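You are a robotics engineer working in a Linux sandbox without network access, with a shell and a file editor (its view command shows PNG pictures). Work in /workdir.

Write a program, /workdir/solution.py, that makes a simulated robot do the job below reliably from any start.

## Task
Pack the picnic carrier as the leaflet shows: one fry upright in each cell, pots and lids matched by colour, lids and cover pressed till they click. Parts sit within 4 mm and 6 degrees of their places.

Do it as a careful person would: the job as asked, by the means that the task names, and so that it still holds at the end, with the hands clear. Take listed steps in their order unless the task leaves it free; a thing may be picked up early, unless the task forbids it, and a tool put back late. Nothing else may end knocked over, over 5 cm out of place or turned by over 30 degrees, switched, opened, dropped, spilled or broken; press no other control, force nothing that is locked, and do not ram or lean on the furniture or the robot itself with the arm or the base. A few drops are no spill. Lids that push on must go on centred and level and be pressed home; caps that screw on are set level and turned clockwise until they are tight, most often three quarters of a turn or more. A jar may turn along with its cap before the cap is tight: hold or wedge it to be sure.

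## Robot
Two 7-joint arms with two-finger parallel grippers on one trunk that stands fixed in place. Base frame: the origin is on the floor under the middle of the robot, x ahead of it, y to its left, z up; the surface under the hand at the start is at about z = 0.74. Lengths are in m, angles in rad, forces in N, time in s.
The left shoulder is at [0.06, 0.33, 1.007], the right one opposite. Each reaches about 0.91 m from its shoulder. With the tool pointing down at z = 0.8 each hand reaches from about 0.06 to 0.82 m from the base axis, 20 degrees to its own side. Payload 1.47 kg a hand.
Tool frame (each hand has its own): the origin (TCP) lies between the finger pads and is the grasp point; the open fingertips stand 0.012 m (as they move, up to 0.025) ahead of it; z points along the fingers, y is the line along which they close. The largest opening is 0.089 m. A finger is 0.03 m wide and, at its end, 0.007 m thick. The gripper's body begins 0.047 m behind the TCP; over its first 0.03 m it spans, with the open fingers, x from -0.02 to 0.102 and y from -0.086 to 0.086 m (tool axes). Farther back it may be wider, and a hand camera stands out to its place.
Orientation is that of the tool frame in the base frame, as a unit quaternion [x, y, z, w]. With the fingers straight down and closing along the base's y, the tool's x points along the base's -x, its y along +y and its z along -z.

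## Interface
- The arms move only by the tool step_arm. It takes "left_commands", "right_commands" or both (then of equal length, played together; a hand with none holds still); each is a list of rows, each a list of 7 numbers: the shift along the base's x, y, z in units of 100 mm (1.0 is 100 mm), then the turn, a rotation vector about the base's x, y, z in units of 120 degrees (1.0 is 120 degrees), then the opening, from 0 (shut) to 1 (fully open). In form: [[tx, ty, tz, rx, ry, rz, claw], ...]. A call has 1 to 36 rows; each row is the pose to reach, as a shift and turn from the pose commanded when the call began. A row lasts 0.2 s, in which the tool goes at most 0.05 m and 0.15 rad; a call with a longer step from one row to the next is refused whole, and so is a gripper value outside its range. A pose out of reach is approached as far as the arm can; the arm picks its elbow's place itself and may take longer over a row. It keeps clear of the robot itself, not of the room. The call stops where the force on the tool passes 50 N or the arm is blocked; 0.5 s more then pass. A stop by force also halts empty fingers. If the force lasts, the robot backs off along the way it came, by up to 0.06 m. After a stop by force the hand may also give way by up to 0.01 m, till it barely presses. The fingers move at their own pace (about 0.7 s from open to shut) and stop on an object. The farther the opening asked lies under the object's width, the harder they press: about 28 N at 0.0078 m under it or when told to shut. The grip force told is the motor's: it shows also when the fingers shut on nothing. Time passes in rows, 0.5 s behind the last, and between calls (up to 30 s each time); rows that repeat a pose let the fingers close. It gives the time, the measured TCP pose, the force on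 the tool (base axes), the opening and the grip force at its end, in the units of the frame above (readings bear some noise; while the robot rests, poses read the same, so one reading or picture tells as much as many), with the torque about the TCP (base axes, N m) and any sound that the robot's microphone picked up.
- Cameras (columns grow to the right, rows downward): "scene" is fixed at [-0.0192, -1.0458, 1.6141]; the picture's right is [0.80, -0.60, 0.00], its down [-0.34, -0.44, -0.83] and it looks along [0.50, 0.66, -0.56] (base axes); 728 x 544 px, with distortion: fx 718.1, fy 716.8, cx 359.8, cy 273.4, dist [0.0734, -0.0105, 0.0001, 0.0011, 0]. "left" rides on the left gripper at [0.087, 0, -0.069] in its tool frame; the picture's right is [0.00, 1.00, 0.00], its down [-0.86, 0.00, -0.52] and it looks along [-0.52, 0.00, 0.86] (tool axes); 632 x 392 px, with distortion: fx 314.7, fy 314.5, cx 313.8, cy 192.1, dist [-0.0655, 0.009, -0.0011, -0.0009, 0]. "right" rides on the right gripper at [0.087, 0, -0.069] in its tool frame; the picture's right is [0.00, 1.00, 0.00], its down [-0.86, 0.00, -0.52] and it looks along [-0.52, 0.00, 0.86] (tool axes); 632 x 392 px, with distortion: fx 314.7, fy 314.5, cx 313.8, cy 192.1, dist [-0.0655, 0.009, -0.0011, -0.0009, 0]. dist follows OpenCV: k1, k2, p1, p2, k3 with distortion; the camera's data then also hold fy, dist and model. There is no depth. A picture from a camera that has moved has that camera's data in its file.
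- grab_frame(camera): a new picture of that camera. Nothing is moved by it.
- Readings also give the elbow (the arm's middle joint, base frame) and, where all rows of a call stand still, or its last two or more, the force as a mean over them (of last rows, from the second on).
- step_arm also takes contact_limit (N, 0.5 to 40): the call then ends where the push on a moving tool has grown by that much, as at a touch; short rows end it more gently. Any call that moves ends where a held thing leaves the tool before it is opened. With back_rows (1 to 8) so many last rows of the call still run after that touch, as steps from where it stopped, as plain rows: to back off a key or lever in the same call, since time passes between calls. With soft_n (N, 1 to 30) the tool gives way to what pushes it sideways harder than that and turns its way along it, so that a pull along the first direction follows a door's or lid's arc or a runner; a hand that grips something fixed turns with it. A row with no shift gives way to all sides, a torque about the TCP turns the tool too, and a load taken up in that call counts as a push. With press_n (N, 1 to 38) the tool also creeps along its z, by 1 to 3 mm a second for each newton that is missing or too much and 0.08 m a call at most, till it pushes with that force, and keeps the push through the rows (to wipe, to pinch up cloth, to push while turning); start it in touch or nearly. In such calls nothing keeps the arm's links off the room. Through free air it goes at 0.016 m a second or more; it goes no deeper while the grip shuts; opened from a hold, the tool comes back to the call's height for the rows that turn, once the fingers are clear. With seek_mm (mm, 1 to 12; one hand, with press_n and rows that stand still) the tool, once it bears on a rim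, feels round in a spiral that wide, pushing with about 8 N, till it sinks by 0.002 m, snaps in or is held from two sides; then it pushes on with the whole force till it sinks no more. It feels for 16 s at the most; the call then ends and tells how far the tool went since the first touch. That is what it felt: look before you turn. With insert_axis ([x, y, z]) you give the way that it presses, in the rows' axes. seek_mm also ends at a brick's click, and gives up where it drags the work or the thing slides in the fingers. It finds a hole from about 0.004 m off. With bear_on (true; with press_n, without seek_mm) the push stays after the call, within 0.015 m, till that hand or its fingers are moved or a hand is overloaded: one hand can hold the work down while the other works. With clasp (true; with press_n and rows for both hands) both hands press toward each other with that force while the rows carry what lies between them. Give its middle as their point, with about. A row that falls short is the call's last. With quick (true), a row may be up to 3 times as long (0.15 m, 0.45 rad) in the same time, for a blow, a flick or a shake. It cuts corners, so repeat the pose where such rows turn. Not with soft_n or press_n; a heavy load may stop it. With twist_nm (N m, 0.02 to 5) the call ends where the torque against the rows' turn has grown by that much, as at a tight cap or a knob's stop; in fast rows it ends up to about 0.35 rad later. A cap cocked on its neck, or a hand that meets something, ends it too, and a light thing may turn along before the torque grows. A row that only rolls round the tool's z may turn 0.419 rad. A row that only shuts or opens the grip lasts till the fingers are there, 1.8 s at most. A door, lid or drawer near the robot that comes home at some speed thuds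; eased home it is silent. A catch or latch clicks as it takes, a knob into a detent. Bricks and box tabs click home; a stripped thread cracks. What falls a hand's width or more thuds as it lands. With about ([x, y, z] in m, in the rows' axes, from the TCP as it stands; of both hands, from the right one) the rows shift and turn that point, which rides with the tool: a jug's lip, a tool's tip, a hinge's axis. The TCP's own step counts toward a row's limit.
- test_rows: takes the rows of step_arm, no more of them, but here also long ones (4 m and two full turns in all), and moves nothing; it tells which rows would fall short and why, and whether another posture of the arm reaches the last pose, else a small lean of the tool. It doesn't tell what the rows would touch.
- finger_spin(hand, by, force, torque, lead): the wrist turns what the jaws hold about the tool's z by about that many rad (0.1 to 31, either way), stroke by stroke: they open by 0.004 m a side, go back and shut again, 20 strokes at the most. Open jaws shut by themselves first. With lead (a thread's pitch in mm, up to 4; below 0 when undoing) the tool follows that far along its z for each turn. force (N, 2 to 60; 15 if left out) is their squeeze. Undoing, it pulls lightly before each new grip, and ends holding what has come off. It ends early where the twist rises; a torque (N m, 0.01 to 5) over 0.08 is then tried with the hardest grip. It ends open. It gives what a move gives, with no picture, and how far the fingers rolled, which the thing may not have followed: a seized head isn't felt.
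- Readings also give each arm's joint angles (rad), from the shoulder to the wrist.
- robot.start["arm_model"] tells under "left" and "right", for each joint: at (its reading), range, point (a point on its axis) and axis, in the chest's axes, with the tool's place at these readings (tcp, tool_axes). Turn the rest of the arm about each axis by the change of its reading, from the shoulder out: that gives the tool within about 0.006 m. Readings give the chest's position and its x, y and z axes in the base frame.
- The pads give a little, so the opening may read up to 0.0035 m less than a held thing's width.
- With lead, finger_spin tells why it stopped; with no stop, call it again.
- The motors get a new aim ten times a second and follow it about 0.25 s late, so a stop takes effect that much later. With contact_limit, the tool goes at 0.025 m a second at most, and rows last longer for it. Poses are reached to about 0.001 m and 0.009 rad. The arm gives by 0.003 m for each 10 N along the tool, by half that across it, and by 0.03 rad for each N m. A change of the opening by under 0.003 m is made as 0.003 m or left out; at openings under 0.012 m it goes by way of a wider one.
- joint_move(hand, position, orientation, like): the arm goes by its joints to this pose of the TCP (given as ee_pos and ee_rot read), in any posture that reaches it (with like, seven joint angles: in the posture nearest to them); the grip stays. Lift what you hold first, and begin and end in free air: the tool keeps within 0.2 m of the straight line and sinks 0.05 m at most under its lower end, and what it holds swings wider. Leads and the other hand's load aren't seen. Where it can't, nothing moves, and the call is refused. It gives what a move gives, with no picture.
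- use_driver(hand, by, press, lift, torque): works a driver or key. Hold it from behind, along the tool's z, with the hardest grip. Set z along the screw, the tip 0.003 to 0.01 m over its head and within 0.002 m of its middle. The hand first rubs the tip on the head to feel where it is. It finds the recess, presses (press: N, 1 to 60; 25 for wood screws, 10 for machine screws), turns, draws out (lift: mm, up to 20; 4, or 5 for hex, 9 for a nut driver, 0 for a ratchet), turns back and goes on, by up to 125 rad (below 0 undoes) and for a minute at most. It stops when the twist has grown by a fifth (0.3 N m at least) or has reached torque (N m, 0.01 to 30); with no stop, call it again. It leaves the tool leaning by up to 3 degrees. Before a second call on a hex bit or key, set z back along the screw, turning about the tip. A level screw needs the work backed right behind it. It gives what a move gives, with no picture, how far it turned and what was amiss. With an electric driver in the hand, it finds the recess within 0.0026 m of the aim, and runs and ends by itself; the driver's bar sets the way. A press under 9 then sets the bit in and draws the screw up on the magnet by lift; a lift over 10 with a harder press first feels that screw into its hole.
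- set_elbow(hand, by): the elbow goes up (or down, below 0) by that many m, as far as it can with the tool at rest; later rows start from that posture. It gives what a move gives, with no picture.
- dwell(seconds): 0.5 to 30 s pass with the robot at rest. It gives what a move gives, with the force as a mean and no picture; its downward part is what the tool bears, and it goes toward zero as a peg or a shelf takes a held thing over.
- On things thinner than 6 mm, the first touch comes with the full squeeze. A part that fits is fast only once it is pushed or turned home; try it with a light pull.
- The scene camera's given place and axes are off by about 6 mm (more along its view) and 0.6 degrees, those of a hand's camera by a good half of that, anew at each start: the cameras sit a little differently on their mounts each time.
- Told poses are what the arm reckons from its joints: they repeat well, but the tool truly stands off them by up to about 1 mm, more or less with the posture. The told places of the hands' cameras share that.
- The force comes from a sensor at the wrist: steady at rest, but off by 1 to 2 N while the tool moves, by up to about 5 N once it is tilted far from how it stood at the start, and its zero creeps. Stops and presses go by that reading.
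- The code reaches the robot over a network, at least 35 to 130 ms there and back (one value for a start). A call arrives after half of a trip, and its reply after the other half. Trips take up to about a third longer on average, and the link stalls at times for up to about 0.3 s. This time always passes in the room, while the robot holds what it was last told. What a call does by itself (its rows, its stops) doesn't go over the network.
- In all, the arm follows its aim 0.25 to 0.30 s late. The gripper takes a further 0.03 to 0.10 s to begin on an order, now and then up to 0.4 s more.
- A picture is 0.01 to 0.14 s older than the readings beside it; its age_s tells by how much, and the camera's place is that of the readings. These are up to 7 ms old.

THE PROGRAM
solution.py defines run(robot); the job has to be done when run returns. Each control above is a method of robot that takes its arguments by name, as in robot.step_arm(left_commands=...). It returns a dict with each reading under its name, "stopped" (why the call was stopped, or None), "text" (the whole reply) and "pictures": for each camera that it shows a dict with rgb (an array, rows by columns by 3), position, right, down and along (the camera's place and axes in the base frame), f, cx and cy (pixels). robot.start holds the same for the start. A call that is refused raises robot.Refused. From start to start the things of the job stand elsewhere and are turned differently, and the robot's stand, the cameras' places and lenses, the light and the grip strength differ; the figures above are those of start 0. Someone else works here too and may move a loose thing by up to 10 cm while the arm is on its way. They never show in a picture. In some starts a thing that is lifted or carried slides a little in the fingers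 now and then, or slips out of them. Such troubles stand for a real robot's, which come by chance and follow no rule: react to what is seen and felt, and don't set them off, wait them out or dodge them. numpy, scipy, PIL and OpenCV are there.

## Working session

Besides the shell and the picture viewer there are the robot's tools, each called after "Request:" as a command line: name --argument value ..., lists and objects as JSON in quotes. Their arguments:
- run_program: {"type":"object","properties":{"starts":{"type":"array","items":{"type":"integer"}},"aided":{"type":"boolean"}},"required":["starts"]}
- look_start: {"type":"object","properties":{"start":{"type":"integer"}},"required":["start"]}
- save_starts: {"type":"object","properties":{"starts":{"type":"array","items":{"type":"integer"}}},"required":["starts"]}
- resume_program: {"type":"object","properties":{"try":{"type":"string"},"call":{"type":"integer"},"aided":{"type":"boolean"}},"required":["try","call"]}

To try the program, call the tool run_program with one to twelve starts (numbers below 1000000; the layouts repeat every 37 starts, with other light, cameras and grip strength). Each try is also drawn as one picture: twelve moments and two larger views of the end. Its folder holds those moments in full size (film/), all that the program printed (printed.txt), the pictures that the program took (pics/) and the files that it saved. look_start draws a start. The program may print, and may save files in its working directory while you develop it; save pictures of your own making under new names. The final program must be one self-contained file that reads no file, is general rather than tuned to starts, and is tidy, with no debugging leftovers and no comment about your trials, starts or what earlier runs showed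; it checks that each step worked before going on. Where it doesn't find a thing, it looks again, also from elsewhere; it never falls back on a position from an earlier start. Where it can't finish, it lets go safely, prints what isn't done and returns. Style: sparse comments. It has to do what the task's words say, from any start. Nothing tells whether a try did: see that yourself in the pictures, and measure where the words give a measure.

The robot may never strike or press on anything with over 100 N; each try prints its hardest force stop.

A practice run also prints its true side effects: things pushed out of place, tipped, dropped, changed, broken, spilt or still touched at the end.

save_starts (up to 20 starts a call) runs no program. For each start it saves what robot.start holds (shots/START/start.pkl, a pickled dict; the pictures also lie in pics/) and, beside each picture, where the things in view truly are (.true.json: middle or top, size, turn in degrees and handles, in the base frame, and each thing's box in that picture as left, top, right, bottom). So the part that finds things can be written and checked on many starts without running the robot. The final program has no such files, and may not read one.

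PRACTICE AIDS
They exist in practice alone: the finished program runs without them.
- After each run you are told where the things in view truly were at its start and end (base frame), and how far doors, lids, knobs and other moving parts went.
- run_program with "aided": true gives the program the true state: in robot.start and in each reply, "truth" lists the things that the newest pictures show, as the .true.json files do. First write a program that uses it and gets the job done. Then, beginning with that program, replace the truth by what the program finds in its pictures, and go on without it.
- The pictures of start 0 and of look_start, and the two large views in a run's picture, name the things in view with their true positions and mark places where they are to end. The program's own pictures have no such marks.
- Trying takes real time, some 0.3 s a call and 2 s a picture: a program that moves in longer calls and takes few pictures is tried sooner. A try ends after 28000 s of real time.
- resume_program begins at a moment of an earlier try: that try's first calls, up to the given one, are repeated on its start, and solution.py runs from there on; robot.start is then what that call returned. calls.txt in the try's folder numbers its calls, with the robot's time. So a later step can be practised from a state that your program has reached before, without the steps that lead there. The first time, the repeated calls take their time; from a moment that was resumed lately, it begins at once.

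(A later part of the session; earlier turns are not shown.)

```bash
cd /workdir && cat src/10_geometry.py
```

```text
"""Pack the picnic carrier. Lengths are in mm; poses are 4x4 matrices in the robot's base frame."""
from collections import namedtuple
from contextlib import suppress
from copy import copy
from functools import cache
from itertools import combinations, product

import cv2
import numpy as np
from numpy.linalg import inv, norm
from scipy.ndimage import gaussian_filter, gaussian_filter1d, maximum_filter1d
from scipy.spatial.transform import Rotation

TABLE = 740.5
SPAN = 88.9
UP = np.array([0.0, 0.0, 1.0])


class Trouble(Exception):
    """A step did not work out."""


# ---------------------------------------------------------------- geometry

def rot(vector):
    return Rotation.from_rotvec(vector).as_matrix()


def rotvec(R):
    return Rotation.from_matrix(R[:3, :3]).as_rotvec()


def pose(x=0.0, y=0.0, z=0.0, yaw=0.0, pitch=0.0, roll=0.0):
    T = np.eye(4)
    T[:3, :3] = Rotation.from_euler("ZYX", [yaw, pitch, roll], degrees=True).as_matrix()
    T[:3, 3] = x, y, z
    return T


def apply(T, points):
    return np.asarray(points, float) @ T[:3, :3].T + T[:3, 3]


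def shifted(T, x=0.0, y=0.0, z=0.0):
    T = T.copy()
    T[:3, 3] += x, y, z
    return T


def twisted(T, twist, about):
    """T shifted by twist[:3] and turned by twist[3:] about a point."""
    M = np.eye(4)
    M[:3, :3] = rot(twist[3:])
    M[:3, 3] = about + twist[:3] - M[:3, :3] @ about
    return M @ T


def angle(a, b):
    return np.degrees(np.arccos(np.clip(a @ b, -1, 1)))


def heading(T):
    return np.degrees(np.arctan2(T[1, 0], T[0, 0]))


def gap(A, B, lever=50):
    """Distance between two poses, with their turn counted at the end of a lever."""
    return norm(A[:3, 3] - B[:3, 3]) + lever * norm(rotvec(A @ inv(B)))


def block(hx, hy, z0, z1, x=0.0, y=0.0, r=0.0):
    return x, y, hx, hy, z0, z1, r


def drum(r, z0, z1, x=0.0, y=0.0):
    return block(r, r, z0, z1, x, y, r)


def frame(hx, hy, wall, z0, z1):
    w = wall / 2
    return [b for s in (-1, 1) for b in (block(w, hy, z0, z1, x=s * (hx - w)), block(hx, w, z0, z1, y=s * (hy - w)))]


def outline(hx, hy, z, x=0.0, y=0.0, r=0.0):
    """Closed polyline of a level rectangle with rounded corners."""
    arc = np.linspace(0, np.pi / 2, 1 if r == 0 else 4 if r < 12 else 11)
    points = [(x + sx * (hx - r) + r * np.cos(a), y + sy * (hy - r) + r * np.sin(a), z)
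              for k, (sx, sy) in enumerate(((1, 1), (-1, 1), (-1, -1), (1, -1))) for a in arc + k * np.pi / 2]
    return np.array(points + points[:1])


def circle(r, z, x=0.0, y=0.0):
    return outline(r, r, z, x, y, r)


def posts(hx, hy, z0, z1):
    return [np.array([(x, y, z0), (x, y, z1)]) for x in (-hx, hx) for y in (-hy, hy)]


def lathe(*profile):
    return np.vstack([circle(r, z) for r, z in profile])


def pillow(hx, hy, z0, z1, r):
    """Vertices of a box with rounded edges."""
    steps = [(r * (1 - np.sin(a)), r * (1 - np.cos(a))) for a in (0.15, 0.8, np.pi / 2)]
    return np.vstack([outline(hx - i, hy - i, z, r=r - i) for i, d in steps for z in (z0 + d, z1 - d)])


def pieces(line, step):
    """Middles and directions of the short pieces of a polyline."""
    out = []
    for a, b in zip(line[:-1], line[1:]):
        length = norm(b - a)
        if length > 0.01:
            n = int(length / step) + 1
            out += [[*(a + (b - a) * (k + 0.5) / n), *((b - a) / length)] for k in range(n)]
    return np.array(out)


def lattice(xs, ys, zs):
    return np.array(list(product(xs, ys, zs)), float)


SIDES = np.array([(np.cos(a), np.sin(a), 0) for a in np.arange(16) * np.pi / 8 + 1e-6])
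PLANES = np.vstack([SIDES, (1e-6, 0, 1), (1e-6, 0, -1)])


class Shape:
    """A rigid thing: its solids, the edges that show, and where it has which colour."""

    def __init__(self, solids, paint, lines=(), hull=None, clear=(), rests=((0, 0),), spin=180, ends=False, step=5.0):
        self.solids = [*solids, *clear]
        self.colour = next(iter(paint))
        self.paint, self.hull, self.spin, self.ends, self.step = paint, hull, spin, ends, step
        self.rests = [pose(pitch=pitch, roll=roll) for pitch, roll in rests]
        self.prisms = [np.vstack([outline(hx, hy, z, x, y, r) for z in (z0, z1)]) for x, y, hx, hy, z0, z1, r in self.solids]
        self.corners = np.vstack(self.prisms)
        self.centre = (self.corners.max(0) + self.corners.min(0)) / 2
        self.half = self.corners.max(0) - self.centre
        self.radius = norm(self.corners - self.centre, axis=1).max()
        self.bounds = np.array([(p @ PLANES.T).max(0) - 0.35 - 0.02 * solid[6] for p, solid in zip(self.prisms, self.solids)])
        self.opaque, self.members = len(solids), [(self, np.eye(4))]
        lines = [line if isinstance(line, tuple) else (line, self.colour) for line in lines]
        marks = [(pieces(np.array(line, float), max(3.0, self.radius / 16)), colour) for line, colour in lines]
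        self.lines = np.vstack([np.zeros((0, 6))] + [m for m, _ in marks])
        self.line_colours = np.array([colour for m, colour in marks for _ in m], "U8")
        self.twins = [pose(yaw=a) for a in range(0, 360, spin or 15)]
        self.twins += [twisted(T, np.array([0, 0, 0, np.pi, 0, 0]), self.centre) for T in self.twins if ends]

    def hides(self, T, points, eye, clear=False):
        """Which points the shape at T hides from the eye, counting its clear parts or not."""
        out = np.zeros(len(points), bool)
        back = inv(T)
        start, ray = apply(back, points), apply(back, eye) - apply(back, points)
        ray /= norm(ray, axis=1)[:, None]
        along = np.maximum(((self.centre - start) * ray).sum(1), 0)
        near = norm(start + ray * along[:, None] - self.centre, axis=1) < self.radius
        rate = (ray[near] @ PLANES.T)[:, None] + 1e-12
        t = (self.bounds[:None if clear else self.opaque] - (start[near] @ PLANES.T)[:, None]) / rate
        enter, leave = np.where(rate < 0, t, 0.3).max(2), np.where(rate > 0, t, 1e9).min(2)
        out[near] = (enter < leave).any(1)
        return out

    def holds(self, T, points):
        """Which points lie inside the shape at T."""
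        return ((apply(inv(T), points) @ PLANES.T)[:, None] < self.bounds).all(2).any(1)

    def resting(self, T, floor):
        return shifted(T, z=floor - apply(T, self.corners)[:, 2].min())

    def set_at(self, T, x, y, floor):
        return self.resting(shifted(T, *((x, y) - apply(T, self.centre)[:2])), floor)

    def levelled(self, T):
        """T set straight on the face that the shape stands on."""
        up = T[2, :3] * (abs(T[2, :3]) > 0.17)
        return twisted(T, np.r_[0, 0, 0, np.cross(T[:3, :3] @ up / norm(up), (0, 0, 1))], apply(T, self.centre))

    def joined(self, members):
        """This shape together with others that sit in it."""
        whole = copy(self)
        whole.members = self.members + members
        whole.paint = self.paint | {part.colour: apply(local, part.paint[part.colour])
                                    for part, local in members if part.colour != "white"}
        return whole

    def chunks(self, T):
        """Convex clouds that make up the shape at T, cut short where it slopes."""
        for prism, solid in zip(self.prisms, self.solids):
            count = 1 + int((solid[5] - solid[4]) / 8 * (0.08 < abs(T[2, 2]) < 0.995))
            low, high = np.split(prism, 2)
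            for k in range(count):
                yield apply(T, np.vstack([low + (high - low) * (k + i) / count for i in (0, 1)]))


RINGS = {"white": -55, "purple": 0, "yellow": 55}
LYING = ((0, 0), (0, 90), (0, 180))


def base_shape():
    rings = [(x, 37) for x in RINGS.values()]
    solids = [block(89.8, 70.8, 0, 6), *frame(91, 72, 8, 4, 15.8), *frame(84.3, 65.3, 2, 6, 28),
              block(82, 1.4, 6, 25.5, y=9.6), block(1.4, 36, 6, 25.5, 23.6, -27), block(29, 1.4, 6, 25.5, 53, -16.5),
              drum(22, 6, 24, 53.6, -40.6), *(drum(25.6, 6, 22, x, y) for x, y in rings)]
    lines = [outline(89.9, 70.9, 0), outline(91, 72, 15.8), outline(82.3, 63.3, 28), circle(22, 24, 53.6, -40.6),
             *((circle(25.6, 22, x, 37), colour) for colour, x in RINGS.items())]
    for s in (-1.4, 1.4):
        lines += [[(-82, 9.6 + s, 25.5), (82, 9.6 + s, 25.5)], [(23.6 + s, -63, 25.5), (23.6 + s, 8, 25.5)],
                  [(26, -16.5 + s, 25.5), (82, -16.5 + s, 25.5)]]
    paint = {"teal": pieces(outline(84, 65, 16), 16)[:, :3]}
    paint.update({colour: circle(23.5, 21, x, 37)[:-1:4] for colour, x in RINGS.items() if colour != "white"})
    return Shape(solids, paint, lines, spin=360, step=9)


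def pot_shape(colour):
    profile = (19, 0), (19.8, 2), (21.3, 33), (21.9, 39), (21, 42)
    return Shape([drum(19.5, 0, 20), drum(21.4, 20, 41.5)], {colour: lathe((19.5, 41), (19.5, 40), (17, 24), (16, 8))[::7]},
                 [circle(18.4, 42)], lathe(*profile), rests=LYING, spin=0)


def lid_shape(colour):
    profile = (25.3, 0.5), (25.3, 10.5), (24.4, 12)
    return Shape([drum(25.3, 0, 11.6)], {colour: lathe((22, 11), (12, 11))[::5]}, [circle(24.4, 12)], lathe(*profile),
                 rests=LYING[:2], spin=0)


def divider_shape(half, slots, mouth):
    lines = [[(x + s, y, mouth), (x + s, y, 25)] for x in slots for s in (-1.7, 1.7) for y in (-1.5, 1.5)]
    lines += [[(-half, y, 50), (half, y, 50)] for y in (-1.5, 1.5)]
    lines += 3 * [[(x, -1.5, z), (x, 1.5, z)] for x in (-half, half) for z in (0, 50)]
    paint = np.vstack([lattice(np.linspace(4 - half, half - 4, n), [0], zs) for n, zs in ((5, [6, 28]), (12, [49.9]))])
    return Shape([block(half, 1.5, 0, 50)], {"card": paint},
                 lines, lattice([-half, half], [-1.5, 1.5], [0, 50]), rests=((0, 90),), step=4)


BASE = base_shape()
POTS = {colour: pot_shape(colour) for colour in RINGS}
LIDS = {colour: lid_shape(colour) for colour in RINGS}
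LID_FACE = Shape([drum(25.3, 0, 11.6)], {"card": None}, [circle(20, 12)])
LONG = divider_shape(47.5, (-16.5, 16.5), 48)
SHORT = divider_shape(31, (0,), 2)
DIVIDERS = LONG, SHORT
SHAKER = Shape([drum(17, 0, 66)], {"green": lathe((14, 62), (7, 65))[::6], "beige": lathe((12, 12))[::6]},
               [circle(17, 52)], lathe((16.5, 0), (17, 1), (17, 62.3), (13.5, 66)), rests=LYING, spin=0, step=4)
ICE = Shape([block(27, 10, 0, 62, r=4)], {"blue": lattice([-23, 0, 23], [-7, 7], [5, 31, 58])},
            hull=pillow(27, 10, 0, 62, 4), rests=((0, 0), (0, 90), (90, 0)), ends=True, step=4)
HOLDER = Shape([block(50, 33.5, 0, 4), *frame(51, 34.5, 2.6, 1, 50)],
               {"red": lattice([-47, -16, 16, 47], [-31, 31], [5, 46])},
               [outline(51, 34.5, 50), outline(48.8, 32.3, 50), outline(50.6, 34.1, 1), *posts(51, 34.5, 4, 50)],
               rests=((0, 0), (0, 90), (90, 0), (0, 180)), step=6)
FRY = Shape([block(9.6, 10.2, 0, 76, r=3)], {"gold": lattice([-6, 6], [-6, 6], [5, 27, 49, 71])},
            hull=pillow(9.1, 9.3, 0.5, 75.5, 3.5), rests=((90, 0), (0, 0)), spin=90, ends=True, step=4)
# A fry seen from either end: only the faces across its x are parallel.
FRY_ENDS = [Shape(FRY.solids, {"gold": lattice([-4, 4], [-4, 4], [75])}, spin=30,
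                  hull=np.array([(-x, y, z) for y, x in section for z in (50, 74)]))
            for section in (((-10.1, -5.5), (-7.3, -9.1), (7, -9.1), (10.6, -5.2), (5.5, 9.7), (-3, 9.7), (-7, 8.3)),
                            ((-10.4, -4.5), (-7.3, -9.2), (7, -9.3), (10.4, -4.5), (6.5, 8.8), (0, 9.8), (-7.1, 8)))]
COVER = Shape([block(38.4, 7.5, 82, 104.5, r=2), *frame(89.1, 70.1, 3.1, 0, 11.5)],
              {"teal": np.vstack([lattice(np.linspace(-33, 33, 8), [-4, 4], [97]), pieces(outline(88, 69, 6), 30)[:, :3]])},
              [outline(hx, hx - 19, z) for hx in (89.1, 86) for z in (0, 11.5)], pillow(38.4, 7.5, 82.5, 104.5, 2.5),
              clear=[block(88.7, 69.7, 0, 81.7)], rests=((0, 0), (0, 90), (90, 0)), step=5)
SLOTS = 40, 0, -40
RACK = Shape([block(42, 59, 0, 6), *(block(42, h, 6, 17.5, y=s * y) for h, y in ((17.5, 20), (8.2, 50.8)) for s in (-1, 1))],
             {"wood": lattice([-36, 0, 36], [-53, -25, -12, 12, 25, 53], [15])},
             [outline(42, 59, 17.5), outline(42, 59, 0),
              *([(-42, y + s, 17.5), (42, y + s, 17.5)] for y in SLOTS for s in (-2.2, 2.2))], step=6)
RAILS = -75.8, -31.8, 31.8, 75.8
TRAY = Shape([block(105, 71, 0, 2), *frame(114, 80, 8, 0, 12.5), *(block(3.5, 70, 0, 12.5, x) for x in RAILS)],
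             {"steel": pieces(outline(105, 71, 10), 22)[:, :3]},
             [outline(114, 80, 12.5, r=18), *([(x + s, 15, 12), (x + s, 60, 12)] for x in RAILS for s in (-2.6, 2.6))],
             step=10)
LEAFLET = Shape([block(2, 212, -3, 303, x=2)],
                {"white": np.vstack([lattice([0], np.linspace(-200, 200, 12), [10]), lattice([0], [-204, 204], [50, 100, 150])])},
                [[(0, -212, 303), (0, -212, 0), (0, 212, 0), (0, 212, 303)]], rests=((30, 0),), spin=360, step=10)


def tip_depth(opening):
    return np.interp(opening, [0, 22, 49, 70, 89], [24.5, 25, 23, 18.5, 12])


def gripper(opening):
    """Convex pieces of the hand in its tool frame, each between two rectangles (x0, x1, y0, y1, z); fingers first."""
    h, tip = opening / 2, tip_depth(opening)
    y, z = (np.interp(opening, [0, 22, 49, 89], v) for v in ([49, 60, 69, 83], [-38, -43, -50, -70]))
    finger = [((-15, 15, h, h + 6.5, tip), (-15, 15, h, h + 6.5, tip - 12)),
              ((-15, 15, h, h + 12, tip - 12), (-15, 15, h, h + 12, tip - 38)),
              ((-15, 15, h, h + 16, tip - 38), (-11, 11, h * 0.5 + 5, y, min(z, tip - 55)))]
    finger += [tuple((x0, x1, -y1, -y0, z) for x0, x1, y0, y1, z in piece) for piece in finger]
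    return finger + [((-11, 11, -y, y, min(z, -47)), (-11, 11, -y, y, z - 22)),
                     ((-24, 30, -51, 51, -47), (-37, 37, -45, 45, -150)),
                     ((-57, -30, -16, 16, -78), (-57, -30, -16, 16, -118)),
                     ((90, 100, -16, 16, -62), (72, 113, -16, 16, -82)),
                     ((72, 113, -16, 16, -82), (30, 60, -16, 16, -150)),
                     ((-42, 42, -42, 42, -150), (-48, 48, -48, 48, -260))]


def skin(piece, spacing):
    """Points on the surface of a piece of the hand."""
    (a, b), size = np.array(piece, float), np.abs(np.diff(piece[0][:4]))[::2]
    counts = [int(s / spacing) + 2 for s in (*size, abs(a[4] - b[4]))]
    grid = lattice(*(np.linspace(0, 1, n) for n in counts))
    u, v, w = grid[((grid == 0) | (grid == 1)).any(1)].T
    x0, x1, y0, y1, z = (a + (b - a) * w[:, None]).T
    return np.c_[x0 + (x1 - x0) * u, y0 + (y1 - y0) * v, z]
```

```bash
cd /workdir && cat src/20_vision.py
```

```text
# ---------------------------------------------------------------- vision

# hue, its tolerance, least and greatest saturation; all against the table's colour
COLOURS = {"red": (2, 16, 0.35, 9), "wood": (54, 9, 0.24, 0.58), "gold": (65, 11, 0.3, 0.7), "yellow": (77, 9, 0.48, 9),
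           "beige": (73, 10, 0.22, 0.52), "green": (139, 16, 0.28, 9), "teal": (187, 16, 0.15, 9),
           "steel": (223, 16, 0.12, 0.44), "blue": (223, 15, 0.44, 9), "purple": (302, 22, 0.2, 9)}
BLENDS = {"gold": ("gold", "green"), "green": ("green", "beige")}
RANDOM = np.random.default_rng(1)


def ramp(value, low, high):
    return np.clip((value - low) / (high - low), 0, 1)


def camera_pose(picture):
    u, _, v = np.linalg.svd(np.array([picture["right"], picture["down"], picture["along"]], float).T)
    T = pose(*np.array(picture["position"]) * 1000)
    T[:3, :3] = u @ v
    return T


class View:
    """An undistorted picture of a hand's camera."""

    def __init__(self, picture, arm, haze=0.0):
        self.arm, self.opening, self.shade = arm, arm.width, 0.6 if arm.load else 0.0
        self.K = np.array([[picture["f"], 0, picture["cx"]], [0, picture["fy"], picture["cy"]], [0, 0, 1]])
        self.size = picture["rgb"].shape[1::-1]
        maps = cv2.initUndistortRectifyMap(self.K, np.array(picture["dist"], float), None, self.K, self.size, cv2.CV_32F)
        self.rgb = cv2.remap(picture["rgb"], *maps, cv2.INTER_CUBIC, borderMode=cv2.BORDER_REPLICATE)
        if haze:
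            self.rgb = np.clip((self.rgb - haze * arm.grey) / (1 - haze), 0, 255).astype(np.uint8)
        self.tool, self.cache = arm.T, {}

    @property
    def T(self):
        return self.tool @ self.arm.camera

    def project(self, points):
        q = apply(inv(self.T), points) @ self.K.T
        return q[..., :2] / np.maximum(q[..., 2:], 1.0)

    def scale(self, point):
        """Pixels per mm at a point."""
        return self.K[0, 0] / max(apply(inv(self.T), point)[2], 30)

    def lookup(self, image, uv):
        u, v = (np.clip(uv[..., k] + 0.5, 0, self.size[k] - 1).astype(np.int32) for k in (0, 1))
        return image[v, u]

    def sees(self, uv):
        if "free" not in self.cache:
            free = np.zeros(self.size[::-1], np.uint8)
            free[4:-4, 4:-4] = 1
            for piece in gripper(self.opening)[:6]:
                hull = cv2.convexHull(self.project(apply(self.tool, skin(piece, 999))).astype(np.int32))
                cv2.fillConvexPoly(free, hull, 0)
                cv2.polylines(free, [hull], True, 0, 7)
            self.cache["free"] = free > 0
        return self.lookup(self.cache["free"], uv)

    def colour(self, name, blur=0):
        """How well each pixel agrees with a named colour, from 0 to 255."""
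        if (name, blur) not in self.cache:
            self.cache[name, blur] = cv2.blur(self.colour(name), (2 * blur + 1,) * 2) if blur else self.classify(name)
        return self.cache[name, blur]

    def classify(self, name):
        if "tone" not in self.cache:
            r, g, b = cv2.split(np.log((cv2.GaussianBlur(self.rgb, (0, 0), 0.8) + np.float32(8)) / (self.arm.grey + 8)))
            self.cache["tone"] = np.array([*cv2.cartToPolar(r - g, g - b, angleInDegrees=True), (r + g + b) / 3], np.float16)
        saturation, hue, light = self.cache["tone"].astype(np.float32)
        if name == "white":
            match = ramp(saturation, 0.24, 0.12) * ramp(light + self.shade, -0.25, 0.3)
        elif name == "pale":
            match = ramp(saturation, 0.3, 0.2) * ramp(light, -1.2, -0.9)
        elif name == "card":
            return np.maximum(self.colour("white"), self.colour("pale") // 2)
        elif name == "table":
            match = ramp(saturation, 0.2, 0.12) * ramp(light, -0.75, -0.55)
        else:
            middle, width, low, high = COLOURS[name]
            match = (ramp(abs((hue - middle + 180) % 360 - 180), 1.4 * width, 0.7 * width)
                     * ramp(saturation, 0.7 * low, 1.1 * low) * ramp(saturation, 1.15 * high, 0.9 * high))
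        return (match * 255).astype(np.uint8)

    def visible(self, points, things):
        seen = self.sees(self.project(points))
        for shape, T in things:
            if seen.any():
                seen[seen] = ~shape.hides(T, points[seen], self.T[:3, 3])
        return seen

    def edges(self, shape, T, others):
        """Visible edge points of a shape with their picture normals, colours, and whether they bound it."""
        points, along = apply(T, shape.lines[:, :3]), shape.lines[:, 3:] @ T[:3, :3].T
        colours, outer = shape.line_colours, np.zeros(len(points), bool)
        if shape.hull is not None:
            cloud = apply(T, shape.hull)
            uv = self.project(cloud)
            order = cv2.convexHull(uv.astype(np.float32), returnPoints=False)[:, 0]
            order = np.r_[order, order[0]]
            way = np.r_[0, np.cumsum(norm(np.diff(uv[order], axis=0), axis=1))]
            count = int(np.clip(way[-1] / 4, 24, 110))
            at = (np.arange(count) + 0.5) / count * way[-1]
            rim, ahead = (np.array([np.interp(at + d, way, c) for c in cloud[order].T]).T for d in (0, 0.05))
            points, along = np.vstack([points, rim]), np.vstack([along, (ahead - rim) / norm(ahead - rim + 1e-9, axis=1)[:, None]])
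            colours, outer = np.r_[colours, [shape.colour] * count], np.r_[outer, np.ones(count, bool)]
        tangent = self.project(points + 0.1 * along) - self.project(points)
        length = norm(tangent, axis=1)
        seen = self.visible(points, others) & (length > 0.015 * self.scale(T[:3, 3]))
        if (seen & ~outer).any():
            seen[seen & ~outer] = ~shape.hides(T, points[seen & ~outer], self.T[:3, 3])
        normals = tangent[seen, ::-1] * (1, -1) / length[seen, None]
        return points[seen], normals, colours[seen], outer[seen]

    def strays(self, things):
        """Sharp, pale edges that none of the things accounts for, as complex numbers of twice their angle."""
        soft = np.log(cv2.GaussianBlur(self.rgb, (0, 0), 1) + np.float32(40))
        slope = ((cv2.Sobel(soft, -1, 1, 0) + 1j * cv2.Sobel(soft, -1, 0, 1)) ** 2).mean(2)
        size, weight = abs(slope) ** 0.5, cv2.dilate(self.colour("pale"), np.ones((5, 5)))
        for shape, T in things:
            if shape is LEAFLET:
                cv2.fillConvexPoly(weight, cv2.convexHull(self.project(apply(T, shape.corners)).astype(np.int32)), 0)
            for point in self.project(self.edges(shape, T, [other for other in things if other[1] is not T])[0]):
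                cv2.circle(weight, point.astype(int).tolist(), 3, 0, -1)
        weight = weight / 255 * self.sees(np.stack(np.meshgrid(*map(np.arange, self.size)), -1))
        return slope / (abs(slope) + 1e-9) * ramp(size - cv2.blur(size, (9, 9)), 0.025, 0.1) * weight


class Trace:
    """The picture's profiles across the edges that a shape at T would show."""

    def __init__(self, view, shape, T, others, reach):
        self.view = view
        self.points, normals, colours, outer = view.edges(shape, T, others)
        self.offsets = np.arange(-2 * reach, 2 * reach + 1) / 2
        self.count = len(self.points)
        if not self.count:
            return
        uv = view.project(self.points)
        line = uv[:, None] + (np.arange(-2 * reach - 4, 2 * reach + 5) / 2)[:, None] * normals[:, None]
        sideways = normals[:, None, ::-1] * (1.5, -1.5)
        soft = view.rgb.astype(np.float32)
        profile = sum(cv2.remap(soft, (line + k * sideways).astype(np.float32), None, cv2.INTER_CUBIC,
                                borderMode=cv2.BORDER_REPLICATE) for k in (-1, 0, 1)) / 3
        self.slope = norm(gaussian_filter1d(profile, 1.4, axis=1, order=1), axis=2)[:, 4:-4] * 2
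        contrast = self.slope / (profile.mean(2)[:, 4:-4] + 40)
        match = np.zeros(line.shape[:2])
        for name in set(colours):
            own = colours == name
            match[own] = np.max([view.lookup(view.colour(n), line[own]) for n in BLENDS.get(name, [name])], 0) / 255
        inside, outside = match[:, :-8], match[:, 8:]
        tint = np.where(outer[:, None], 0.35 * inside + 0.65 * ramp(inside - outside, 0, 0.4), np.maximum(inside, outside))
        crest = ramp(self.slope / (maximum_filter1d(self.slope, 5, axis=1) + 1e-6), 0.6, 1)
        self.evidence = crest * contrast ** 2 / (contrast ** 2 + 0.04 ** 2) * (0.45 + 0.55 * tint) * view.sees(line[:, 4:-4])
        local = apply(inv(view.T), self.points)
        flat = normals * np.diag(view.K)[:2]
        self.gain = (np.c_[flat, -(flat * local[:, :2]).sum(1) / local[:, 2]] / local[:, 2:]) @ view.T[:3, :3].T

    def jacobian(self, about):
        """Pixels along the normals for each unit of a twist about a point."""
        return np.c_[self.gain, np.cross(self.points - about, self.gain)]

    def peaks(self):
        """Offsets of the likeliest edges and their weights."""
        s = self.slope
        merit = self.evidence[:, 1:-1] * (s[:, 1:-1] >= s[:, :-2]) * (s[:, 1:-1] > s[:, 2:])
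        merit = merit * np.sqrt(s[:, 1:-1]) * np.exp(-(self.offsets[1:-1] / self.offsets[-1]) ** 2)
        i, j = np.arange(self.count), merit.argmax(1) + 1
        bend = np.minimum(s[i, j - 1] - 2 * s[i, j] + s[i, j + 1], -1e-6)
        return self.offsets[j] + 0.25 * (s[i, j - 1] - s[i, j + 1]) / bend, self.evidence[i, j] * (merit.max(1) > 0)

    def support(self):
        middle = len(self.offsets) // 2
        return self.evidence[:, middle - 1:middle + 2].max(1)


def placed(shape, T, others):
    """The members of a shape at T, each with all that may hide it."""
    members = [(part, T @ local) for part, local in shape.members]
    return [(part, at, others + [m for m in members if m[1] is not at]) for part, at in members]


def traces(shape, T, views, others, reach):
    centre = apply(T, shape.centre)
    found = [Trace(v, *member, int(min(45, 2 + reach * v.scale(centre))))
             for v in views for member in placed(shape, T, others)]
    return [t for t in found if t.count > 5]


def freedom(shift, turn, axes=np.eye(3), lever=(0, 0, 0)):
    """Twists, as columns, that span how far a pose may be off: mm and degrees along axes, at the end of a lever."""
    twists = np.kron(np.eye(2), axes[:3, :3]) * np.r_[np.broadcast_to(shift, 3), np.radians(np.broadcast_to(turn, 3))]
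    twists[:3] += np.cross(twists[3:].T, lever).T
    return twists


def sweep(shape, T, views, others, spread):
    """Try many twists within the spread and return the one whose edges the pictures bear out best."""
    centre = apply(T, shape.centre)
    reach = 1.3 * (norm(spread[:3], 2) + 0.7 * shape.radius * norm(spread[3:], 2))
    found = traces(shape, T, views, others, reach)
    best = np.zeros(6)
    rates = [t.jacobian(centre) @ spread for t in found]
    for size in (1, 0.4, 0.15) if found else ():
        tries = np.vstack([best, best + RANDOM.uniform(-size, size, (400, 6))])
        merit = 0
        for t, rate in zip(found, rates):
            slop = max(size * np.sqrt((rate ** 2).sum(1).mean()) / 3, 0.7)
            smooth = gaussian_filter1d(maximum_filter1d(t.evidence, 2 * int(slop / 2) + 1, axis=1), slop, axis=1)
            index = np.clip((rate @ tries.T - t.offsets[0]) * 2 + 0.5, 0, len(t.offsets) - 1).astype(int)
            merit = merit + np.take_along_axis(smooth, index, 1).sum(0)
        best = tries[np.argmax(merit * (1 - 0.015 * (tries ** 2).sum(1)))]
    return best


def solve(rows, offsets, weights, prior):
    """Robust least squares for unknowns in units of their spread, which stand at prior."""
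    step = np.zeros(len(prior))
    for scale in (3, 1.5, 0.8, 0.5, 0.5):
        w = weights / (1 + ((offsets - rows @ step) / scale) ** 2)
        step = np.linalg.solve((rows.T * w) @ rows + 4 * np.eye(len(prior)), (rows.T * w) @ offsets - 4 * prior)
    return step


def fit(shape, start, views, others, spread):
    """The pose near start that fits the pictures, and how well it does, from 0 to 1."""
    T, moved = start, np.zeros(6)
    for size in 1, 0.4, 0.16, 0, 0:
        if size:
            moved += size * sweep(shape, T, views, others, spread * size)
        elif found := traces(shape, T, views, others, 0):
            offsets, weights = np.hstack([t.peaks() for t in found])
            rows = np.vstack([t.jacobian(apply(T, shape.centre)) for t in found]) @ spread
            moved += solve(rows, offsets, weights / max(weights.sum() / 16, 1), moved)
        T = twisted(start, spread @ moved, apply(start, shape.centre))
    return T, quality(shape, T, views, others)


def quality(shape, T, views, others):
    support = np.hstack([[0] * 4] + [t.support() for t in traces(shape, T, views, others, 0)]).mean()
    agree = []
    for part, at, hiding in placed(shape, T, others):
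        for name, points in part.paint.items():
            points = apply(at, points)
            seen = np.hstack([v.lookup(v.colour(name, 1), v.project(points[v.visible(points, hiding)])) for v in views])
            if len(seen):
                seen = np.sort(seen)[len(seen) // 2 * (name == "white"):]
                agree += [seen.mean() / 255] * (2 if name == part.colour else 1)
    return support * ramp(np.mean(agree or [0]), 0, 0.5)


def hunches(shape, views, others, area, stances, table):
    """Poses in an area (x0, x1, y0, y1) and in the given stances at which the colours suggest the shape."""
    step, pad = shape.step, int(shape.radius / shape.step) + 4
    count = (10 if shape.colour in ("white", "card") else 2) + 2 * len(stances)
    xs, ys = (np.arange(area[k] - pad * step, area[k + 1] + pad * step, step) for k in (0, 2))
    grid = np.stack(np.meshgrid(xs, ys, 0, indexing="ij"), -1).reshape(-1, 3)

    @cache
    def layer(name, z):
        points, total, seen = grid + (0, 0, z), 0, 0.1
        for view in views:
            uv = view.project(points)
            sees = view.sees(uv)
            blur = int(np.clip(0.5 * step * view.scale(np.median(points[sees], 0)), 1, 8)) if sees.any() else 1
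            match = view.lookup(view.colour(name, blur), uv) * sees / 255
            sees[match > 0.2] = view.visible(points[match > 0.2], others)
            total, seen = total + match * sees, seen + sees
        return (total / seen).astype(np.float32).reshape(len(xs), len(ys))

    def agreement(name, points):
        cells = np.clip(np.round(points[:, :2] / step).astype(int) + pad, 0, 2 * pad)
        return sum(layer(name, round(z / 7) * 7)[i:len(xs) - 2 * pad + i, j:len(ys) - 2 * pad + j]
                   for (i, j), z in zip(cells, points[:, 2])) / len(points)

    found, on_table = [], table[cells_of(grid)].reshape(len(xs), len(ys))[pad:-pad, pad:-pad] | ~table.any()
    for stance in stances:
        for T in turns(shape, shifted(stance, *-apply(stance, shape.centre)[:2])):
            score = sum(agreement(name, lit(shape, name, T)) for name in shape.paint) / len(shape.paint)
            score -= (0.95 if shape.colour in ("white", "card") else 0.7) * agreement(shape.colour, surround(shape, T))
            tops = np.argwhere((score == cv2.dilate(score, np.ones((5, 5)))) & (score > 0.08) & on_table)
            tops = sorted(tops, key=lambda top: -score[tuple(top)])[:2 * count]
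            found += [(score[i, j], shifted(T, xs[i + pad], ys[j + pad])) for i, j in tops]
    best = []
    for _, T in sorted(found, key=lambda f: -f[0]):
        if all(apart(shape, T, other) > 3 * step for other in best) and not intrudes(shape, T, others):
            best.append(T)
        if len(best) == count:
            break
    return best


def scatter(shape, views, others, area, ground):
    """Poses of a plate in an area, in any stance over a map of the ground, whose rim runs along stray edges."""
    def merit(R, middle):
        total, length, pale = 0, 1, 0
        for view, image in zip(views, images):
            uv = view.project((R @ rim.T).swapaxes(1, 2) + middle[:, None])
            side = np.roll(uv, -1, 1) - uv
            found = view.lookup(image, uv[:, :, None] + side[:, :, None] * np.linspace([0.1], [0.9], 5)).mean(2)
            way = side @ (1, -1j)
            total += (np.clip(-(found * way ** 2).real, 0, abs(way) ** 2) ** 0.5).sum(1)
            length += abs(way).sum(1)
            pale += view.lookup(view.colour("pale", 2), (uv + uv.mean(1, keepdims=True)) / 2).mean(1)
        return total / length * pale * (middle[:, 2] > ground[cells_of(middle)] - 3)

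    rim, count = np.array([(-1, 0, -1), (1, 0, -1), (1, 0, 1), (-1, 0, 1)]) * shape.half, 500000
    angles = RANDOM.uniform(0, 360, count), RANDOM.uniform(0, 100, count).clip(0, 90), RANDOM.choice([0, 90], count)
    R = Rotation.from_euler("ZXY", np.transpose(angles), degrees=True).as_matrix()
    middle = RANDOM.uniform((area[0], area[2], -25), (area[1], area[3], 56), (count, 3))
    middle[:, 2] = middle[:, 2].clip(0) + ground.min() + abs(R[:, 2]) @ shape.half
    edges = [view.strays(others) for view in views]
    for blur, keep in (7, 3000), (6, 1500), (5, 600), (4, 300), (3, 200), (2, 200), (2, 10):
        images = [gaussian_filter(edge, blur) * blur / 1.2 for edge in edges]
        score = np.hstack([merit(R[k:k + 20000], middle[k:k + 20000]) for k in range(0, len(R), 20000)])
        for _ in range(24 * (len(R) < count)):
            turned = rot(RANDOM.normal(0, (blur - 1) / 45, middle.shape)) @ R
            moved = RANDOM.normal(middle, (blur - 1) * 0.7)
            better = (new := merit(turned, moved)) > score
            R[better], middle[better], score[better] = turned[better], moved[better], new[better]
        order = np.argsort(-score)
        order = order[np.sort(np.unique(middle[order] // (13 - blur), axis=0, return_index=True)[1])[:keep]]
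        R, middle = R[order], middle[order]
    return [twisted(pose(*at), np.r_[0, 0, 0, rotvec(turn)], at) @ pose(roll=roll) @ pose(*-shape.centre)
            for turn, at in zip(R, middle) for roll in (0, 180)]


def lit(shape, name, T):
    """Where a shape shows a colour; white is told from the table only on top."""
    points = apply(T, shape.paint[name])
    return points[points[:, 2] >= np.median(points[:, 2]) - 1] if name == "white" and shape is not LEAFLET else points


def intrudes(shape, T, others):
    points, foot = apply(T, shape.paint[shape.colour]), apply(T, shape.centre)
    foot[2] = apply(T, shape.corners)[:, 2].min() + 3
    return any(other.holds(at, points).mean() > 0.15 or other.holds(at, foot[None])[0] for other, at in others)


def surround(shape, T):
    """Points just beside a shape, where its colour should have ended."""
    if shape is LEAFLET:
        return apply(T, np.vstack([lattice([0], np.linspace(-200, 200, 6), [-18]), lattice([0], [-232, 232], [10, 70, 130])]))
    reach = (shape.half / (abs(SIDES @ T[:3, :3]) + 1e-6)).min(1) + 1.5 * shape.step
    return SIDES * reach[:, None] + (*apply(T, shape.centre)[:2], lit(shape, shape.colour, T)[:, 2].mean())


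def turns(shape, stance):
    upright = abs(stance[2, 2]) > 0.99
    if shape is LEAFLET:
        yaws = np.arange(-24, 25, 4)
    elif upright and not shape.spin:
        yaws = [0]
    else:
        full = shape.spin if upright else 180 if shape.ends else 360
        yaws = np.linspace(0, full, int(np.radians(full) * shape.radius / shape.step / 2) + 1, endpoint=False)
    return [pose(yaw=yaw) @ stance for yaw in yaws]


def apart(shape, A, B):
    """Roughly how far the farthest point of a shape lies between two poses that may differ by its symmetry."""
    def turn(k):
        return norm(A[:3, k] - B[:3, k]), norm(A[:3, k] + B[:3, k])

    tilt = min(turn(2)) if shape.ends else turn(2)[0]
    spin = 0 if shape.spin < 180 else min(turn(0)) if shape.spin == 180 else turn(0)[0]
    return norm(apply(A, shape.centre) - apply(B, shape.centre)) + max(tilt, spin) * shape.radius


def best_views(shape, T, views, count=3):
    def merit(view):
        return view.sees(view.project(apply(T, shape.corners))).mean() ** 2 * view.scale(apply(T, shape.centre)) ** 0.5

    return sorted(views, key=merit, reverse=True)[:count]


def search(shape, views, others, guesses, loose):
    """The pose of a shape near one of the guesses that fits the pictures best, and how well it does."""
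    def refit(T):
        close = best_views(shape, T, views)
        T, q = fit(shape, T, close, others, spread)
        shown = max(view.visible(apply(T, shape.corners), others).mean() for view in close)
        return T, q * ramp(shown, 0.15, 0.4) * (not intrudes(shape, T, others))

    slop = 1.6 * shape.step
    turn = 1.3 * np.degrees(slop / shape.radius)
    spread = freedom(slop, 1.5 * turn) if loose else freedom((slop, slop, 1), (0, 0, turn))
    found = [(None, 0.0)]
    for T in guesses:
        found.append(refit(T))
        if found[-1][1] > 0.75 and len(shape.rests) == 1 and not loose:
            break
    found += [refit(T) for T, q in sorted(found, key=lambda f: -f[1])[:2] if 0.25 < q < 0.75]
    return max(found, key=lambda f: f[1])


def table_grey(views):
    pixels = np.vstack([v.rgb[:240:4, ::4].reshape(-1, 3) for v in views]).astype(np.float32)
    plain = (pixels.min(1) > 50) & (pixels.max(1) < 1.5 * pixels.min(1)) & (pixels[:, 0] > 0.85 * pixels[:, 2])
    return np.median(pixels[plain], 0)


def calibrate(arm, views, T, others):
    """Find how the camera sits on its mount from several views of the base; returns the base's pose and quality."""
    own = [fit(BASE, T, [v], others, freedom((10, 10, 7), (0, 0, 3)))[0] for v in views]
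    spread, play, total = freedom((20, 20, 2), (0.3, 0.3, 5)), freedom(10, 1.2), np.zeros(12)
    for _ in range(4):
        rows, offsets, weights, centre = [], [], [], apply(T, BASE.centre)
        for view, at in zip(views, own):
            for t in traces(BASE, at, [view], others, 0):
                offset, weight = t.peaks()
                common = apply(T @ inv(at), t.points)
                offsets.append(offset - ((common - t.points) * t.gain).sum(1))
                weights.append(weight)
                rows.append(np.c_[t.jacobian(centre) @ spread,
                                  -t.jacobian(view.T[:3, 3]) @ np.kron(np.eye(2), view.T[:3, :3]) @ play])
        if not rows:
            return T, 0.0
        step = solve(np.vstack(rows), np.hstack(offsets), np.hstack(weights), total)
        total += step
        T = twisted(T, spread @ step[:6], centre)
        arm.camera = twisted(arm.camera, np.kron(np.eye(2), arm.camera[:3, :3]) @ play @ step[6:], arm.camera[:3, 3])
        own = [T] * len(views)
    for view in views:
        view.cache.clear()
    return T, min(quality(BASE, T, [v], others) for v in views)
```

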